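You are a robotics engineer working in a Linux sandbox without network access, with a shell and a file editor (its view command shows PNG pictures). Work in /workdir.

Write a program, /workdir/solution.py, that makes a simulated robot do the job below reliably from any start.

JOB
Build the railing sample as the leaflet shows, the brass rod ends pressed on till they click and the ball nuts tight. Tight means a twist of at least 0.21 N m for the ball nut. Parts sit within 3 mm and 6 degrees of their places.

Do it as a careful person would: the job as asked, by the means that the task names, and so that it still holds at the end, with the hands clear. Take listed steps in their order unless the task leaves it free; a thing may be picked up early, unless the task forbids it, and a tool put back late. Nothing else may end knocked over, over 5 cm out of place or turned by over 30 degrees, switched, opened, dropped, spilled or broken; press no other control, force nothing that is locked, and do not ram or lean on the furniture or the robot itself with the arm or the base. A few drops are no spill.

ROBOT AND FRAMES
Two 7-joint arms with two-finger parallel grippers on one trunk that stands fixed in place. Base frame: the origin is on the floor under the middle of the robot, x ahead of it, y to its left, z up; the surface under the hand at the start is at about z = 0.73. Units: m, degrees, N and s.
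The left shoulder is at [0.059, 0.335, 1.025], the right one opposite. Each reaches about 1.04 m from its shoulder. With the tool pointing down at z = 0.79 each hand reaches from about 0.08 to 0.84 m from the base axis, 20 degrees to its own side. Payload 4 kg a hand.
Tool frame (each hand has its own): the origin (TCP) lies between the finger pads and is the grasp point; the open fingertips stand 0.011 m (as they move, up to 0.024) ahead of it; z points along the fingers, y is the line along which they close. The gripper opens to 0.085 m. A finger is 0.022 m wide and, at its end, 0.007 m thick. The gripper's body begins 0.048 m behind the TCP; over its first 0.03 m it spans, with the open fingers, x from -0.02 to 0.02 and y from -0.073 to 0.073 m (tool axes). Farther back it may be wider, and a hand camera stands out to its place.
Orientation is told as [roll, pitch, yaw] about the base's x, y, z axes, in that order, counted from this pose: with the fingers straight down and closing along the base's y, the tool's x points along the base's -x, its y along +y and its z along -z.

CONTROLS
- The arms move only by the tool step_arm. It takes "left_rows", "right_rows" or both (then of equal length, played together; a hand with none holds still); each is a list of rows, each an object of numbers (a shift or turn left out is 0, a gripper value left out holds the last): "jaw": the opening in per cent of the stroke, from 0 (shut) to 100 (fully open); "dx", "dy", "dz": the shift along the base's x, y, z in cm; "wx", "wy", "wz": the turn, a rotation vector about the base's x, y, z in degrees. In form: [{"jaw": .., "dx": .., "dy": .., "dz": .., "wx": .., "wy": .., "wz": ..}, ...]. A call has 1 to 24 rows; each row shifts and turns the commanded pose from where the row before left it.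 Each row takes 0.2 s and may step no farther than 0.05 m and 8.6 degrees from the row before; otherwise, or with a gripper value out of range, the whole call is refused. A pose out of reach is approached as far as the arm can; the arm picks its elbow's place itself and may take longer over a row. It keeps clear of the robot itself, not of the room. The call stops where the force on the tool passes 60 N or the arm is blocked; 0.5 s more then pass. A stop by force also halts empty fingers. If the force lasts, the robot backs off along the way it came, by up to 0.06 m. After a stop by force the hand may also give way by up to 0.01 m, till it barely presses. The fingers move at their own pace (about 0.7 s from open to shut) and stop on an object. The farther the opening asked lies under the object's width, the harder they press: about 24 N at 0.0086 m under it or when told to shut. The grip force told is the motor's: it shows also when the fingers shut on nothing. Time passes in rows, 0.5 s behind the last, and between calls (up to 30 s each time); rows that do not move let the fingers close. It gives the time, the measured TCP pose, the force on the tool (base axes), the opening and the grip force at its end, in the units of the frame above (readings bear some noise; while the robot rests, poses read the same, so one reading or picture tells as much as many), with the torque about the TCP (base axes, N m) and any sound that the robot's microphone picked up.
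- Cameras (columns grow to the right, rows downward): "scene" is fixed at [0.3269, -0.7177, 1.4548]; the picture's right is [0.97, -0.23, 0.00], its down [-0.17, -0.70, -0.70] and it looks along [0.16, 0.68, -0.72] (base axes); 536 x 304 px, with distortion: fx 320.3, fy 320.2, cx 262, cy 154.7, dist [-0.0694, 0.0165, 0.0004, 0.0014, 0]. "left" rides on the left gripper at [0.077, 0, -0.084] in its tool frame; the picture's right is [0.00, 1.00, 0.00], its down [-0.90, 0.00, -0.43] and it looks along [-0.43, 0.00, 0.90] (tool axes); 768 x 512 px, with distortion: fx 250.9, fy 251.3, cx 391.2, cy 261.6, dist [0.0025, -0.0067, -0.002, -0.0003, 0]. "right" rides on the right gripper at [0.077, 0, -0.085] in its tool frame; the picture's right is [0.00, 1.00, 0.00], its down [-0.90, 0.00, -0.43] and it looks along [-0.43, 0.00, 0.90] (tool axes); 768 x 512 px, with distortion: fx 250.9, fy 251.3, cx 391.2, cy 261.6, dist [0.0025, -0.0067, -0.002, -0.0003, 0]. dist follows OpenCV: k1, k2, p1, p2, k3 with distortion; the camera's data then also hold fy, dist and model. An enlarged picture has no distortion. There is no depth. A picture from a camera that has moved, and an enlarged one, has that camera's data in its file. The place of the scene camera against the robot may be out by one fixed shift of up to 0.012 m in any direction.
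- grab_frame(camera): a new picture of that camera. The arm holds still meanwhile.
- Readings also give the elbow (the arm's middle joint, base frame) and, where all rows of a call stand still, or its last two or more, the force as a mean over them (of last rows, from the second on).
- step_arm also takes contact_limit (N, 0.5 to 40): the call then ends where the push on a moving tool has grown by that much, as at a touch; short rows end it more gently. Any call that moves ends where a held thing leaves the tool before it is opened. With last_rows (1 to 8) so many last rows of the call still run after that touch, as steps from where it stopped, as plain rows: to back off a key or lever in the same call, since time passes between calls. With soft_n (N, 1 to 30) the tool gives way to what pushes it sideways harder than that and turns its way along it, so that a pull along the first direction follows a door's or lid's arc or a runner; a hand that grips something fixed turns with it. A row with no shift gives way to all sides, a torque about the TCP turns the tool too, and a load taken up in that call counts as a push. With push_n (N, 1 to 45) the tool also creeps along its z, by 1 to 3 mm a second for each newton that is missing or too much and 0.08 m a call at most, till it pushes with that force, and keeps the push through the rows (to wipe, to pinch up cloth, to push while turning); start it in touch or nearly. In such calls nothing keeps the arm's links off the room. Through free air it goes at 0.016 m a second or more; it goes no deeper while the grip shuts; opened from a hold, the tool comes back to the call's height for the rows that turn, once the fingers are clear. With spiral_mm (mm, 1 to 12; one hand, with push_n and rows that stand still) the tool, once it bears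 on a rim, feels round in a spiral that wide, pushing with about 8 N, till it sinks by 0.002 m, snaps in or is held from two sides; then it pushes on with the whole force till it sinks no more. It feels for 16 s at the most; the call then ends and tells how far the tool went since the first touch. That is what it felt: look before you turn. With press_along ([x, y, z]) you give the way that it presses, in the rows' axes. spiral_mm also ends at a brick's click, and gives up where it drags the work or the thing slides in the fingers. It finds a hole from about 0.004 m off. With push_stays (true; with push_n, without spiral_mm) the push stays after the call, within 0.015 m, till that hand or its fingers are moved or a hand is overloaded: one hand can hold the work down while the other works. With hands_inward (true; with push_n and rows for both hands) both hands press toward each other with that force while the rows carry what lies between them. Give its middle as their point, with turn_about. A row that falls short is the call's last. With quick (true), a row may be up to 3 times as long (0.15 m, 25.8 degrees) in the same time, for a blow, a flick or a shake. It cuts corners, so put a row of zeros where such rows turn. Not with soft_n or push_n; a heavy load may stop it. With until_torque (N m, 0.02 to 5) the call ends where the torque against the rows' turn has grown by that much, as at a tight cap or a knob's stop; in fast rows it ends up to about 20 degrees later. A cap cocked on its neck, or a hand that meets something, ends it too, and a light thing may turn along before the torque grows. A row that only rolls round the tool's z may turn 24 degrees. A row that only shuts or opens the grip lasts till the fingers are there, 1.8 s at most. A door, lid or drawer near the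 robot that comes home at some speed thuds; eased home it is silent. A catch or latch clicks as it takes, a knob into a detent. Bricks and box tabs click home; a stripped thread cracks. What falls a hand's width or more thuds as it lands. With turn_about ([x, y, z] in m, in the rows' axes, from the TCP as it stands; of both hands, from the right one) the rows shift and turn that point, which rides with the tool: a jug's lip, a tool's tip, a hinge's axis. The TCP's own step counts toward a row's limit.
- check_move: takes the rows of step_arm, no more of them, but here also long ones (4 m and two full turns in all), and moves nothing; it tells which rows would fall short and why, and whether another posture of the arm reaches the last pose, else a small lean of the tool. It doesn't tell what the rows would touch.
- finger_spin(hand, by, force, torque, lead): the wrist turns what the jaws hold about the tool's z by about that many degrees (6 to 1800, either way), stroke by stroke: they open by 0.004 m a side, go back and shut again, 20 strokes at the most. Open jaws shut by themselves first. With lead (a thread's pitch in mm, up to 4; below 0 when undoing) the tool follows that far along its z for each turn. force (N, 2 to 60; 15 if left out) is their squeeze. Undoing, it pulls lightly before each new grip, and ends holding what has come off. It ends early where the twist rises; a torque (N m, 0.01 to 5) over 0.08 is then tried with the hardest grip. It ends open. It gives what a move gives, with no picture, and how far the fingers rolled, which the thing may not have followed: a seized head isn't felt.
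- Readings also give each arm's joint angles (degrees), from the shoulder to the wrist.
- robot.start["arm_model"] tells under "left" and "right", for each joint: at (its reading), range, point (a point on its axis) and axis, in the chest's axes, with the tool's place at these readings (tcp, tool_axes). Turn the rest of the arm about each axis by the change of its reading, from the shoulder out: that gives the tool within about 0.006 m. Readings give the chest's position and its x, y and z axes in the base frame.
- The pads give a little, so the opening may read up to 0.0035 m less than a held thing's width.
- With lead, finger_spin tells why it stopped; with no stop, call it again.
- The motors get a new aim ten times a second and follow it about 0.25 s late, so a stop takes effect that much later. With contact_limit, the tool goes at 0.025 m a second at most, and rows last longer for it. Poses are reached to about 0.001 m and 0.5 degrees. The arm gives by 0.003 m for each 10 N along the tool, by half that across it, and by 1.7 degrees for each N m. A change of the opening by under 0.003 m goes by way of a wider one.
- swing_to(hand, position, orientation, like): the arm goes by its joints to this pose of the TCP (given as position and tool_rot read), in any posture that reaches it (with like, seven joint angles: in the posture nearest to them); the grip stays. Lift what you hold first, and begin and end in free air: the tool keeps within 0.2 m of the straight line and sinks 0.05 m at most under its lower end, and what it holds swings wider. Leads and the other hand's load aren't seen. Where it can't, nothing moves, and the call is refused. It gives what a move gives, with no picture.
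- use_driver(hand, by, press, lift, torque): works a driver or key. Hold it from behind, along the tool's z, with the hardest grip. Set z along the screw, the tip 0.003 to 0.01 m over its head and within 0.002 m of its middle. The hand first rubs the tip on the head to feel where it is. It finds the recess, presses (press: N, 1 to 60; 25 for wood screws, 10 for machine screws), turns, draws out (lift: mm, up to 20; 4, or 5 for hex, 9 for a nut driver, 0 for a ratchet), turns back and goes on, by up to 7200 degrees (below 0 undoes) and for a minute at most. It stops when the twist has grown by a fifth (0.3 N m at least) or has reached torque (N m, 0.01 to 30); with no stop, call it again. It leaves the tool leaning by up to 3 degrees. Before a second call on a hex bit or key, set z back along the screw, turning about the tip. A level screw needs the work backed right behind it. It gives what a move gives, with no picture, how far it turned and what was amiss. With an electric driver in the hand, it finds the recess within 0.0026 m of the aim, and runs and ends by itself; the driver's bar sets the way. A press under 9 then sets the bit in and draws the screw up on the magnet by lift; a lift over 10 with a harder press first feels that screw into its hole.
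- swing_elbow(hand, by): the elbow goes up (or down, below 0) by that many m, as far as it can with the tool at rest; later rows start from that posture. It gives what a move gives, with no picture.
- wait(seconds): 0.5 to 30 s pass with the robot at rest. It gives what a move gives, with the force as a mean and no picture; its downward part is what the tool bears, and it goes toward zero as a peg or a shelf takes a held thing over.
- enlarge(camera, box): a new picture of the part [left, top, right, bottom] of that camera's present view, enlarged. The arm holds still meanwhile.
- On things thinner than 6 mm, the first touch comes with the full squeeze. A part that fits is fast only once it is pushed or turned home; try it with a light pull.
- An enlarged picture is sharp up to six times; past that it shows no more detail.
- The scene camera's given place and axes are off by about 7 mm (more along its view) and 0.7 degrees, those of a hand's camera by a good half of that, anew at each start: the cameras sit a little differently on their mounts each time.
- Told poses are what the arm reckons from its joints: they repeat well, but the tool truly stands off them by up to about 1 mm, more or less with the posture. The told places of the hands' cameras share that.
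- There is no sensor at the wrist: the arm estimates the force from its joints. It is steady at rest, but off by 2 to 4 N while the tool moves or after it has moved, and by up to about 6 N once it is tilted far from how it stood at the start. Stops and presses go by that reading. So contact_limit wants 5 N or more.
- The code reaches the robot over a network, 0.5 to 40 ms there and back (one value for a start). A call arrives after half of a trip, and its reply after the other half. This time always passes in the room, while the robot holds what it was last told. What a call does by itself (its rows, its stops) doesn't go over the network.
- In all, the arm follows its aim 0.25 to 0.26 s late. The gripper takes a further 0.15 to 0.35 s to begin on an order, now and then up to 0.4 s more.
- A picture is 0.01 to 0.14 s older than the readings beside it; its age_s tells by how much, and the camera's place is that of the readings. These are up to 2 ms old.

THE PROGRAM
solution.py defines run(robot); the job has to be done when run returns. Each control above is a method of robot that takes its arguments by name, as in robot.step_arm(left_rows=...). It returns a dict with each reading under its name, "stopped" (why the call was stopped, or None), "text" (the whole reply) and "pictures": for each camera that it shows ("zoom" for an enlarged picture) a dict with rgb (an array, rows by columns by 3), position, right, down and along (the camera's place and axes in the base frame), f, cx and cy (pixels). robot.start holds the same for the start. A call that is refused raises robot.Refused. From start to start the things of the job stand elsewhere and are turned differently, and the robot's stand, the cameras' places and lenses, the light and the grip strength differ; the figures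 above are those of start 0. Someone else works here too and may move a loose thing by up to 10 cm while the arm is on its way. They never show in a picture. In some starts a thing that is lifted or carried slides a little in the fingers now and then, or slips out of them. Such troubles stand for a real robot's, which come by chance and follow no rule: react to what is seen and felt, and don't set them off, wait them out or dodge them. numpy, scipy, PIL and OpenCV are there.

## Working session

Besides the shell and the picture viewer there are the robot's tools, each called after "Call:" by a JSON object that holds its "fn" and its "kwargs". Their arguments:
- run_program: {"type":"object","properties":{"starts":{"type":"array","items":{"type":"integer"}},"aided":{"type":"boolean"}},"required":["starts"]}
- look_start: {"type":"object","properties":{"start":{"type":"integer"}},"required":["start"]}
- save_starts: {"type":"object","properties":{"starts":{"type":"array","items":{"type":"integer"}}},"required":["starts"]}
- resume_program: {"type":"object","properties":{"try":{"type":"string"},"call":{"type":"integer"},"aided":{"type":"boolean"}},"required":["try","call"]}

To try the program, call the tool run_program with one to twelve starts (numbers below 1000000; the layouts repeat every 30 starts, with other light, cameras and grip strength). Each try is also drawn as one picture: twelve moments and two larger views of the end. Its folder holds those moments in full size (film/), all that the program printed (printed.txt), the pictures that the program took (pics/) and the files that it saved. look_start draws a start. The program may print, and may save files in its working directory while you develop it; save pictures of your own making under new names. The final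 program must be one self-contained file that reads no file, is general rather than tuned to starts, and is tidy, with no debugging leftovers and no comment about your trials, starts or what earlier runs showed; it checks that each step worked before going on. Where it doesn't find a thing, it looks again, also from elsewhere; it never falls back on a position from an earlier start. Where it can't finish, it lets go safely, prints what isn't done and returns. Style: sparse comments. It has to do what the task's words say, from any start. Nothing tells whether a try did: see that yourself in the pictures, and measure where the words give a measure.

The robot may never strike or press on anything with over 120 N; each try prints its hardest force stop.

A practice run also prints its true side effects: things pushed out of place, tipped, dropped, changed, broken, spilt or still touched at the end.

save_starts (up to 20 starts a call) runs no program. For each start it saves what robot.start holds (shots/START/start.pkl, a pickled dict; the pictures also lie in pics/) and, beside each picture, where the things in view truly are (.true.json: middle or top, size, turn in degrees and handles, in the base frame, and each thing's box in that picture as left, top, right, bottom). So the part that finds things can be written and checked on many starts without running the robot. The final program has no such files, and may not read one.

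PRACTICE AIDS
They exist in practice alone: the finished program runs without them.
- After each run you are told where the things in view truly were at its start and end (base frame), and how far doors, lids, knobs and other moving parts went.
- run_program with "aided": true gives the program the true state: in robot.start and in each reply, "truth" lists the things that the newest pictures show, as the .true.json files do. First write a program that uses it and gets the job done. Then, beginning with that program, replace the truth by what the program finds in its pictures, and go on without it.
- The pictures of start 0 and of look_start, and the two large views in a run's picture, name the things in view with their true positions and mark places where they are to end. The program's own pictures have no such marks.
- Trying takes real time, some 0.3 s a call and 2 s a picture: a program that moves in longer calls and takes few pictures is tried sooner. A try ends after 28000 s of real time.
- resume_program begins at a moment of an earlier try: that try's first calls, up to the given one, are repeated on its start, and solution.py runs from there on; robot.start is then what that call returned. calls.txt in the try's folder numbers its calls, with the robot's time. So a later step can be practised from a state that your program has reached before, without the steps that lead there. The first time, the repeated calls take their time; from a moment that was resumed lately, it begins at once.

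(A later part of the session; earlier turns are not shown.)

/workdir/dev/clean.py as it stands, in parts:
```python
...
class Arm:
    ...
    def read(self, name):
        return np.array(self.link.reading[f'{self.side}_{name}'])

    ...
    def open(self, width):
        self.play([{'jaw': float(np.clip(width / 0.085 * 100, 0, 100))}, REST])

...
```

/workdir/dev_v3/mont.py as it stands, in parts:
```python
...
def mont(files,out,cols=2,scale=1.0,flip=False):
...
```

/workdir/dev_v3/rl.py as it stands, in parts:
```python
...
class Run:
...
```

```bash
cd /workdir; L() { grep -v '  plan\|  gauge\|squeeze' runs/026_start$1/log.txt | sed 's/np.float64//g' | cut -c1-165; }; L 30 | sed -n '/INSTALL rod 0/,$p' | head -62; echo; L 38 | sed -n '/INSTALL rod 2/,$p' | head -48
```

```text
   311 c163 p45 INSTALL rod 0 cpu 42
   314 c165 p46   weigh rod [45] 0.41 moved [ 0.3  0.4 -0. ] err [ 0.7 -0.3 -0. ] tilt 90/90
   318 c167 p47   weigh rod [45, 46] 0.47 moved [ 0.5  0.3 -0. ] err [ 0.8 -0.4 -0. ] tilt 90/90
   325 c170 p48   weigh rod [45, 46, 47] 0.52 moved [-0.1  0.5 -0. ] err [ 0.7  0.  -0.1] tilt 90/90
   331 c174 p48   advance True gap 0.3 off [-0.6  0.   0.3] F [ 0.  -1.4  0.1] 
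   335 c178 p49   regrip rod 48 shift [-0.2 -0.  -0.3] turn [ 0.  -0.1  0. ] sup 0.51>0.55 err [0.7 0.1 0.8] tilt 90/90
   338 c181 p49 FAULT ('rod', 0) short
   348 c183 p49   advance True gap 1.4 off [ 0.3  1.4 -0.2] F [ 0.3 -0.3 -1.8] 
   360 c193 p49   advance False gap 26.9 off [-0.1 26.9 -0.1] F [ 0.7 -1.2 -1.3] stop
   360 c193 p49   push_rod from 35 to 26.9
   380 c205 p49   advance True gap 0.1 off [-0.1  0.1  2.2] F [-0.1 -0.3 -4.1] 
   383 c207 p49   threaded
   391 c210 p49   advance True gap -2.9 off [ 0.2 -2.9  0.7] F [-0.1 -0.1 -0.1] 
   391 c210 p49   push_rod from 27 to -2.9
   396 c213 p50   shown rod 49 0.54 err [-0.3 -4.1  0.8] tilt 90/90
   396 c213 p50 INSTALL rod 1 cpu 47
   399 c215 p51   weigh rod [50] 0.46 moved [ 0.2  0.2 -0. ] err [ 0.5 -0.4 -0. ] tilt 90/90
   402 c218 p52   weigh rod [50, 51] 0.57 moved [-0.1  0.2 -0. ] err [ 0.5 -0.2 -0.1] tilt 90/90
   406 c221 p52   advance True gap -0.5 off [ 0.1  0.4 -0.5] F [-0.9 -1.9  1.6] 
   411 c225 p53   regrip rod 52 shift [ 0.4 -0.1  0.1] turn [-0.  -0.1 -0. ] sup 0.42>0.56 err [0.2 0.1 0.2] tilt 90/90
   415 c228 p53 FAULT ('rod', 1) 0.12
   419 c229 p53   advance True gap -0.4 off [-0.1 -0.4  0.3] F [ 0.3 -0.5 -2.1] 
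   421 c230 p53 PRINT rod 2: the rod slipped out
   434 c237 p55   shown rod 54 0.47 err [-0.5 -4.5 36.1] tilt 88/90
   434 c237 p55   shown rod 53 0.45 err [-0.5 -4.6 33.8] tilt 90/90
   434 c237 p55   shown rod 54 0.47 err [-0.5 -4.6 33.8] tilt 90/90
   434 c237 p55   shown rod 53 0.46 err [-0.5 -4.5 31.5] tilt 92/90
   434 c237 p55   shown rod 54 0.48 err [-0.5 -4.5 31.5] tilt 92/90
   434 c237 p55   shown rod 54 0.43 err [-0.4 10.5 35.7] tilt 88/90
   434 c237 p55   shown rod 53 0.29 err [-0.4 10.4 33.8] tilt 90/90
   434 c237 p55   shown rod 54 0.43 err [-0.4 10.4 33.8] tilt 90/90
   434 c237 p55   shown rod 53 0.27 err [-0.4 10.5 31.9] tilt 92/90
   434 c237 p55   shown rod 54 0.42 err [-0.4 10.5 31.9] tilt 92/90
   434 c237 p55   shown rod 54 0.35 err [-0.4 25.5 35.3] tilt 88/90
   434 c237 p55   shown rod 53 0.29 err [-0.4 25.4 33.8] tilt 90/90
   434 c237 p55   shown rod 54 0.35 err [-0.4 25.4 33.8] tilt 90/90
   434 c237 p55   shown rod 53 0.28 err [-0.4 25.5 32.3] tilt 92/90
   434 c237 p55   shown rod 54 0.35 err [-0.4 25.5 32.3] tilt 92/90
   434 c237 p55   shown rod 54 0.25 err [-0.4 40.5 34.8] tilt 88/90
   434 c237 p55   shown rod 53 0.33 err [-0.4 40.4 33.8] tilt 90/90
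   434 c237 p55   shown rod 54 0.27 err [-0.4 40.4 33.8] tilt 90/90
   434 c237 p55   shown rod 53 0.31 err [-0.4 40.5 32.8] tilt 92/90
   434 c237 p55   shown rod 54 0.27 err [-0.4 40.5 32.8] tilt 92/90
   434 c237 p55   shown rod 54 0.26 err [  0.7 -59.5   2.4] tilt 88/87
   434 c237 p55   shown rod 53 0.31 err [  0.7 -59.6   1.8] tilt 90/87
   434 c237 p55   shown rod 54 0.25 err [  0.7 -59.6   1.8] tilt 90/87
   434 c237 p55   shown rod 53 0.31 err [  0.7 -59.5   1.2] tilt 92/87
   434 c237 p55   shown rod 54 0.26 err [  0.7 -59.5   1.2] tilt 92/87
   434 c237 p55   shown rod 53 0.21 err [  0.7 -44.6   2. ] tilt 88/87
   434 c237 p55   shown rod 54 0.23 err [  0.7 -44.6   2. ] tilt 88/87
   434 c237 p55   shown rod 53 0.35 err [  0.7 -44.6   1.8] tilt 90/87
   434 c237 p55   shown rod 54 0.25 err [  0.7 -44.6   1.8] tilt 90/87
   434 c237 p55   shown rod 53 0.35 err [  0.7 -44.6   1.6] tilt 92/87
   434 c237 p55   shown rod 54 0.25 err [  0.7 -44.6   1.6] tilt 92/87
   434 c237 p55   shown rod 53 0.23 err [  0.8 -29.6   1.6] tilt 88/87
   434 c237 p55   shown rod 54 0.22 err [  0.8 -29.6   1.6] tilt 88/87
   434 c237 p55   shown rod 53 0.31 err [  0.8 -29.6   1.8] tilt 90/87
   434 c237 p55   shown rod 54 0.23 err [  0.8 -29.6   1.8] tilt 90/87
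   434 c237 p55   shown rod 53 0.30 err [  0.8 -29.6   2. ] tilt 92/87
   434 c237 p55   shown rod 54 0.22 err [  0.8 -29.6   2. ] tilt 92/87
   434 c237 p55   shown rod 53 0.24 err [  0.8 -14.6   1.2] tilt 88/87
   434 c237 p55   shown rod 54 0.21 err [  0.8 -14.6   1.2] tilt 88/87

   406 c216 p49 INSTALL rod 2 cpu 42
   409 c218 p50   weigh rod [49] 0.54 moved [-0.1  2.2  0. ] err [ 1.2  1.5 -1.2] tilt 90/92
   414 c221 p51   weigh rod [49, 50] 0.45 moved [-0.1 -4.5 -0. ] err [ 1.1 -3.  -1.2] tilt 90/92
   421 c226 p51   advance False gap 3.5 off [0.5 0.2 3.5] F [1.  0.2 0.1] stop
   421 c226 p51 PRINT rod 3: the fingers met something beside the rod
   424 c229 p51   traced False False
   435 c235 p54   study rod [51, 52, 53] 0.52 True err [ 1.3  1.  -1.2] tilt 90/92
   444 c237 p55   weigh rod [54] 0.44 moved [-0.  -1.6  0. ] err [ 1.3 -0.6 -1.2] tilt 90/92
   448 c239 p56   weigh rod [54, 55] 0.54 moved [ 0. -0. -0.] err [ 1.3  1.  -1.2] tilt 90/92
   452 c242 p57   weigh rod [54, 55, 56] 0.55 moved [ 0.1 -0.  -0.1] err [ 1.4  0.9 -1.3] tilt 90/92
   458 c246 p57   advance True gap -0.1 off [ 0.3 -0.8 -0.1] F [0.8 0.5 0. ] 
   464 c250 p58   regrip rod 57 shift [ 0.  -0.5 -0.1] turn [ 0. -0.  0.] sup 0.61>0.61 err [ 0.5  1.2 -0.8] tilt 91/93
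   469 c255 p58   advance True gap -1.3 off [ 0.1 -0.5 -1.3] F [0.6 1.1 3.9] 
   478 c261 p60   weigh rod [59] 0.71 moved [4.1 1.9 0. ] err [ 4.6  3.  -0.1] tilt 91/91
   482 c264 p61   weigh rod [59, 60] 0.59 moved [-0.5  0.3 -0. ] err [ 4.1  3.3 -0.1] tilt 91/91
   486 c267 p61   advance True gap 0.2 off [ 0.6 -0.4  0.2] F [ 0.8  1.  -0.1] 
   487 c268 p61 PRINT rod 3: the fingers missed the rod
   491 c271 p61   traced False False
   504 c278 p64   study rod [61, 62, 63] 0.62 True err [-0.   0.2 -0.1] tilt 91/91
   511 c282 p66   weigh rod [65] 0.64 moved [ 4.2  3.3 -0. ] err [ 4.2  3.5 -0.1] tilt 91/91
   514 c285 p67   weigh rod [65, 66] 0.56 moved [-0.3 -0.5  0. ] err [ 3.9  3.  -0.1] tilt 91/91
   520 c289 p67   advance True gap -0.1 off [ 0.   0.3 -0.1] F [ 0.2  0.2 -0.2] 
   521 c290 p67 PRINT rod 3: the fingers missed the rod
   525 c293 p67   traced False False
   538 c300 p70   study rod [67, 68, 69] 0.58 True err [ 0.5 -0.3 -0. ] tilt 91/91
   546 c304 p72   weigh rod [71] 0.71 moved [4.3 3.1 0. ] err [ 4.8  2.8 -0. ] tilt 91/91
   550 c307 p73   weigh rod [71, 72] 0.59 moved [-0.4  0.2 -0. ] err [ 4.4  3.  -0.1] tilt 91/91
   554 c310 p73   advance True gap 0.0 off [0.2 0.3 0. ] F [ 0.4  1.5 -1.3] 
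   555 c311 p73 PRINT rod 3: the fingers missed the rod
   559 c314 p73   traced False False
   572 c321 p76   study rod [73, 74, 75] 0.56 True err [ 1.6 -0.6 -0.1] tilt 91/91
   580 c325 p78   weigh rod [77] 0.71 moved [3.3 3.6 0. ] err [ 4.9  3.  -0.1] tilt 91/91
   584 c328 p79   weigh rod [77, 78] 0.57 moved [-0.3  0.1 -0. ] err [ 4.5  3.1 -0.1] tilt 91/91
   587 c330 p79   advance True gap -0.2 off [ 0.4 -0.6 -0.2] F [1.2 0.5 0.2] 
   588 c331 p79 PRINT rod 3: the fingers missed the rod
   592 c334 p79   traced False False
   605 c341 p82   study rod [79, 80, 81] 0.56 True err [ 1.4 -0.3 -0. ] tilt 91/91
   613 c345 p84   weigh rod [83] 0.62 moved [ 3.  3. -0.] err [ 4.4  2.7 -0. ] tilt 91/91
   616 c348 p85   weigh rod [83, 84] 0.58 moved [-4.6 -2.2 -0. ] err [-0.2  0.4 -0.1] tilt 91/91
   620 c350 p85   advance True gap 0.6 off [ 0.3 -0.   0.6] F [ 0.3  1.4 -1.1] 
   621 c351 p85 PRINT rod 3: the fingers missed the rod
   625 c354 p85   traced False False
   673 c378 p96   hunt rod [('rod', 0.51, 'err [-211.8 -202.7  -49.2] tilt 90/90')]
   695 c383 p98   weigh rod [97] 0.28 moved [ 1.6  3.6 -0. ] err [-210.2 -199.1  -49.2] tilt 90/90
   698 c385 p99   weigh rod [97, 98] 0.20 moved [-4.7  5.9 -0. ] err [-216.5 -196.8  -49.2] tilt 90/90
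   702 c387 p100   weigh rod [97, 98, 99] 0.18 moved [-5.2  5.5  0. ] err [-217.  -197.2  -49.2] tilt 90/90
   702 c387 p100   study rod [97, 98, 99] 0.24 True err [-217.4 -194.5  -59. ] tilt 91/90
   702 c387 p100 PRINT rod 3: the rod is not where it seemed to be
```

```bash
cd /workdir; grep -h 'twist \[\|  nuts\|  spin' runs/026_start3[23]/log.txt | cut -c1-260; cat dev/rl.py dev/state.py dev/mont.py
```

```text
  1056 c548 p101   twist [0.34, 0.2, 0.19, 0.47, 0.25, 0.21, 0.09] grip 31.1 F [-1.1  0.  -0.2] [(-150.0, 0.968)]
  1069 c558 p101   twist [-0.17, -0.07, -0.08, -0.01, 0.23, -0.02, -0.04] grip 0.1 F [-1.4 -1.2 -1. ] [(-150.0, 0.968)]
  1071 c560 p102   nuts [(-150.0, 0.968)]
  1082 c563 p103   spin t: 1080.9 | left_position: [0.5775, 0.0897, 0.9814] | left_tool_rot: [0.2, 0.5, 164.9] | left_wrist_force: [0.1, 0.0, -1.1] | left_mean force: [-0.1, -0.39, -0.97] | left [(-151.0, 0.968)]
  1250 c628 p108   twist [0.14, -0.07, 0.06, -0.06, 0.31, 0.25, 0.03] grip 30.7 F [ 2.1 -3.5  0.3] [(-44.0, 0.968), (-151.0, 0.968)]
  1263 c638 p108   twist [-0.21, -0.26, -0.27, -0.18, -0.26, -0.16, -0.24] grip 0.0 F [-1.  -0.7 -0.4] [(-44.0, 0.968), (-151.0, 0.968)]
  1265 c640 p109   nuts [(-44.0, 0.968), (-151.0, 0.968)]
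  1275 c643 p110   spin t: 1273.7 | left_position: [0.28, 0.5603, 1.1] | left_tool_rot: [0.2, -0.4, 90.0] | left_wrist_force: [-1.8, -0.1, -0.7] | left_mean force: [-1.63, -0.25, -0.38] | left_w [(-45.0, 0.968), (-151.0, 0.968)]
  1036 c557 p106   twist [-0.03, 0.01, -0.08, -0.02, 0.08, 0.11, 0.08] grip 31.6 F [ 1.9  2.7 -0.2] [(117.0, 0.968)]
  1049 c567 p106   twist [-0.03, -0.03, -0.15, -0.07, 0.06, 0.08, 0.04] grip 0.1 F [ 1.7 -0.5 -1. ] [(117.0, 0.968)]
  1051 c569 p107   nuts [(117.0, 0.968)]
  1060 c572 p108   spin t: 1058.8 | left_position: [0.2813, 0.5604, 1.1] | left_tool_rot: [-0.2, 0.0, -60.2] | left_wrist_force: [-0.4, 0.6, 0.2] | left_mean force: [-0.8, 0.6, -0.02] | left_wri [(85.0, 0.968)]
  1080 c583 p108   twist [0.18, 0.0, 0.35, 0.18, 0.29, 0.31, 0.3] grip 31.7 F [-0.1 -1.   0.2] [(81.0, 0.968)]
  1093 c593 p108   twist [-0.12, -0.04, -0.11, -0.02, 0.08, 0.01, 0.0] grip 0.1 F [ 0.7 -0.7 -0.9] [(81.0, 0.968)]
  1095 c595 p109   nuts [(81.0, 0.968)]
  1104 c598 p110   spin t: 1102.8 | left_position: [0.2812, 0.5603, 1.0999] | left_tool_rot: [-0.2, 0.0, -60.2] | left_wrist_force: [-0.8, 0.5, 0.2] | left_mean force: [-0.54, 0.57, 0.18] | left [(80.0, 0.968)]
  1318 c685 p116   twist [0.32, 0.27, 0.01, 0.36, 0.53, 0.55, 0.43] grip 32.2 F [-2.9  1.  -0.2] [(81.0, 0.968), (136.0, 0.968)]
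  1332 c695 p116   twist [-0.24, -0.09, 0.13, -0.15, -0.05, 0.02, -0.01] grip 0.1 F [ 1.1  0.6 -0.2] [(81.0, 0.968), (136.0, 0.968)]
  1334 c697 p117   nuts [(81.0, 0.968), (136.0, 0.968)]
  1343 c700 p118   spin t: 1342.0 | left_position: [0.2813, 0.5604, 1.0999] | left_tool_rot: [-0.2, 0.0, -60.2] | left_wrist_force: [-1.1, 0.2, -1.9] | left_mean force: [-0.85, 0.49, -1.78] | le [(81.0, 0.968), (135.0, 0.968)]
# load logs of real runs
import sys, pickle, glob
sys.path.insert(0,'/workdir/dev')
exec(open('/workdir/dev/dv.py').read())
for f in ('k_parts','k_find','k_arm','k_bench','k_job'): exec(open(f'/workdir/dev/{f}.py').read())
NAME = {'post': 'square post', 'rail': 'handrail', 'rod': 'cross rod', 'cover': 'square cover', 'washer': 'stepped washer', 'nut': 'ball nut', 'neck': 'brass neck', 'end': 'brass rod end'}
class Run:
    def __init__(s,name):
        s.name=name; s.d=pickle.load(open(f'/workdir/runs/{name}/log.pkl','rb')); s.files=sorted(glob.glob(f'/workdir/runs/{name}/pics/*_zoom.png'),key=lambda f:int(f.split('/')[-1].split('_')[0])); s.log=s.d['log']; s.mat=s.d['mat']; s.ph=s.d['photos']
    def view(s,n,skip=None):
        e=s.ph[n]; T=e['told']; rgb=cv2.imread(s.files[n])[:,:,::-1]
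        v=View(dict(position=T[:3,3],right=T[:3,0],down=T[:3,1],along=T[:3,2],f=e['f'],cx=e['centre'][0],cy=e['centre'][1],rgb=rgb),e['mount'],[(hand_shape(round(e['op']/MM)),e['T'])])
        v.n=n; v.tool=e['T']; v.things=[Thing(k,T) for k,T in e['things']]
        v.among([t for t in v.things if skip is None or np.linalg.norm(t.middle-skip)>0.012])
        return v
    def truth(s,n,kind,c):
        same=[u for u in s.ph[n]['truth'] or [] if u['name']==NAME.get(kind)]
        return min(same,key=lambda u:np.linalg.norm(c-u['centre'])) if same else None
def label(im,t):
    cv2.putText(im,t,(5,26),0,0.9,(0,255,255),2); return im
# rebuild a Job from a photo of a real run (planning only)
import sys
_argv, sys.argv = sys.argv, sys.argv[:1]
exec(open('/workdir/dev/mock.py').read().replace("if __name__ == '__main__':","if False:"))
sys.argv=_argv
def state(name,n,built=()):
    d=pickle.load(open(f'/workdir/runs/{name}/log.pkl','rb')); J=Job(Fake()); things=[Thing(k,T) for k,T in d['photos'][n]['things']]
    J.mat=Thing('mat',d['mat']); J.plate=things[0]; J.ground=Ground(J.mat,J.plate); J.unseen=np.empty((0,3))
    J.fixtures=[t for t in things if t.kind not in PARTS]; parts=[t for t in things if t.kind in PARTS]
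    nb=len(built); J.loose=parts[:len(parts)-nb]; J.built=dict(zip(built,parts[len(parts)-nb:]))
    return J
import sys,cv2,numpy as np,os
def mont(files,out,cols=2,scale=1.0,flip=False):
    ims=[]
    for f in files:
        im=cv2.imread(f) if isinstance(f,str) else f
        if flip: im=im[::-1,::-1].copy()
        im=cv2.resize(im,(int(768*scale),int(768*scale*im.shape[0]/im.shape[1])),interpolation=cv2.INTER_AREA)
        if isinstance(f,str): cv2.putText(im,os.path.basename(f)[:-4],(5,16),0,0.5,(0,255,255),1)
        ims.append(im)
    h=max(i.shape[0] for i in ims)
    ims=[np.pad(i,((0,h-i.shape[0]),(0,0),(0,0))) for i in ims]
    while len(ims)%cols: ims.append(np.zeros_like(ims[0]))
    cv2.imwrite(out,np.vstack([np.hstack(ims[i:i+cols]) for i in range(0,len(ims),cols)]))
if __name__=='__main__':
    mont(sys.argv[4:],'/workdir/pics/m.png',int(sys.argv[1]),float(sys.argv[2]),sys.argv[3]=='f')
```

```bash
cd /workdir; L() { grep -v '  plan\|  gauge\|squeeze\|shown' runs/026_start$1/log.txt | sed 's/np.float64//g' | cut -c1-165; }; L 30 | sed -n '/traced True/,$p' | head -50; cat > /tmp/v.py <<'EOF'
exec(open('/workdir/dev/rl.py').read())
from mont import mont
A=Run('026_start30'); B=Run('026_start38'); C=Run('026_start39')
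ims=[A.files[-1],A.files[-3],B.files[65],B.files[66],B.files[63],C.files[-1]]
mont(ims,'/workdir/pics/m.png',3,0.6)
EOF
python /tmp/v.py
```

```text
   434 c237 p55   traced True False
   462 c248 p55   advance False gap 26.0 off [ 1.8 26.  -1.2] F [ 1.1 -1.5  0.4] stop
   462 c248 p55   push_rod from 180 to 26.0
   481 c260 p55   advance True gap 0.3 off [0.3 0.3 3.7] F [0.8 0.4 1.1] 
   484 c262 p55   threaded
   492 c265 p55   advance True gap -3.3 off [-0.  -3.3 -0.3] F [-0.3 -1.5  0.7] 
   492 c265 p55   push_rod from 26 to -3.3
   496 c268 p56 INSTALL rod 2 cpu 54
   500 c270 p57   weigh rod [56] 0.52 moved [ 1.9 -0.6 -0. ] err [ 2.3 -0.3 -0. ] tilt 90/90
   505 c273 p58   weigh rod [56, 57] 0.55 moved [-0.7  1.3 -0. ] err [ 1.6  1.  -0.1] tilt 90/90
   510 c277 p58   advance True gap -0.3 off [ 0.2  0.3 -0.3] F [-1.   0.4 -0.4] 
   516 c281 p59   regrip rod 58 shift [-0.4  0.1 -0.4] turn [-0.  -0.1 -0.1] sup 0.42>0.46 err [-0.1  0.9  2. ] tilt 90/91
   520 c284 p59 FAULT ('rod', 2) 0.165
   523 c286 p59   advance False gap 14.0 off [ 0.4 14.   0.3] F [ 0.5  1.  -1.1] stop
   524 c287 p59   reply ['heard: thud']
   524 c287 p59 PRINT rod 3: the rod slipped out
   537 c294 p61   traced False True
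   549 c300 p64   hunt rod [('rod', (0.42), 'err [ 36.2  30.  -65.4] tilt 90/90')]
   572 c306 p67   study rod [64, 65, 66] 0.44 True err [ 31.9  19.1 -47. ] tilt 91/90
   572 c306 p67 PRINT rod 3: there is no way to grip the rod
   582 c308 p67   traced False False
   592 c314 p70   study rod [67, 68, 69] 0.46 True err [ 30.6  30.6 -47.1] tilt 91/90
   600 c316 p71   weigh rod [70] 0.49 moved [ 5.1 -3.3 -0. ] err [ 35.7  27.4 -47.1] tilt 91/90
   608 c319 p72   weigh rod [70, 71] 0.36 moved [0.  0.5 0. ] err [ 35.7  27.8 -47.1] tilt 91/90
   608 c319 p72 PRINT rod 3: the rod does not lie as it seemed to
   612 c322 p72   traced False False
   623 c328 p75   study rod [72, 73, 74] 0.44 True err [ 33.1  23.  -49.2] tilt 90/90
   623 c328 p75 PRINT rod 3: there is no way to grip the rod
   634 c330 p75   traced False False
   644 c336 p78   study rod [75, 76, 77] 0.47 True err [ 30.7  30.9 -47.1] tilt 91/90
   651 c338 p79   weigh rod [78] 0.50 moved [ 4.  -5.9 -0. ] err [ 34.7  25.  -47.1] tilt 91/90
   658 c341 p80   weigh rod [78, 79] 0.38 moved [-0.1  4.1 -0. ] err [ 34.6  29.1 -47.1] tilt 89/90
   658 c341 p80 PRINT rod 3: the rod does not lie as it seemed to
   662 c344 p80   traced False False
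   670 c348 p82   study rod [80, 81] 0.42 True err [ 33.   22.8 -49.2] tilt 90/90
   670 c348 p82 PRINT rod 3: there is no way to grip the rod
   682 c350 p82   traced False False
   687 c354 p84   study rod [82, 83] 0.43 True err [ 32.9  23.5 -49.2] tilt 90/90
   687 c354 p84 PRINT rod 3: there is no way to grip the rod
   698 c356 p84   traced False False
   711 c363 p87   study rod [84, 85, 86] 0.41 True err [ 32.4  25.3 -47.1] tilt 91/90
   720 c365 p88   weigh rod [87] 0.49 moved [ 3.2  2.6 -0. ] err [ 35.6  27.9 -47.1] tilt 91/90
   727 c368 p89   weigh rod [87, 88] 0.36 moved [ 0.  -0.3  0. ] err [ 35.6  27.6 -47.1] tilt 91/90
   730 c370 p89   advance True gap -0.8 off [ 0.6  0.4 -0.8] F [-1.2 -0.8 -0.6] 
   732 c371 p89 PRINT rod 3: the fingers missed the rod
   736 c374 p89   traced False False
   747 c380 p92   study rod [89, 90, 91] 0.46 True err [ 31.   29.6 -47. ] tilt 91/90
   753 c382 p93   weigh rod [92] 0.50 moved [-0.3 -7.  -0. ] err [ 30.6  22.6 -47. ] tilt 89/90
   753 c382 p93 PRINT rod 3: there is no way to grip the rod
   761 c384 p93   traced False False
```

View /workdir/pics/m.png

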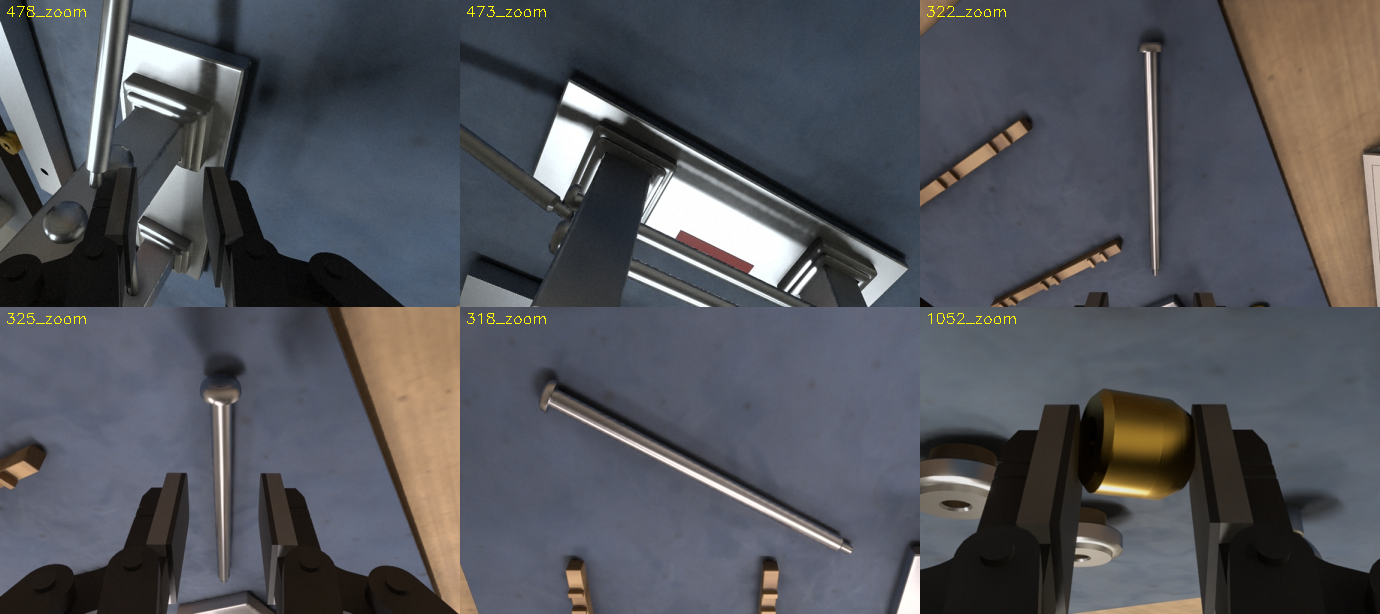

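```bash
cd /workdir; wc -l dev/k_*.py; cat dev/mk.sh; ls
```

```text
  288 dev/k_arm.py
  243 dev/k_bench.py
  293 dev/k_find.py
  580 dev/k_job.py
  122 dev/k_kin.py
   57 dev/k_parts.py
  276 dev/k_vis.py
 1859 total
cd /workdir/dev
cat k_kin.py k_vis.py k_parts.py k_find.py k_arm.py k_bench.py k_job.py > clean.py
if [ "$1" = clean ]; then cp clean.py ../solution.py; else (cat clean.py; echo "_UNTIL = $1"; cat tail.py; [ -n "$2" ] && cat faults.py) > ../solution.py; fi
python -m pyflakes clean.py 2>/dev/null || python -c "compile(open('clean.py').read(),'x','exec')"; wc -l clean.py
dev
dev_v1
dev_v2
dev_v3
pics
runs
shots
solution.py
start0
```

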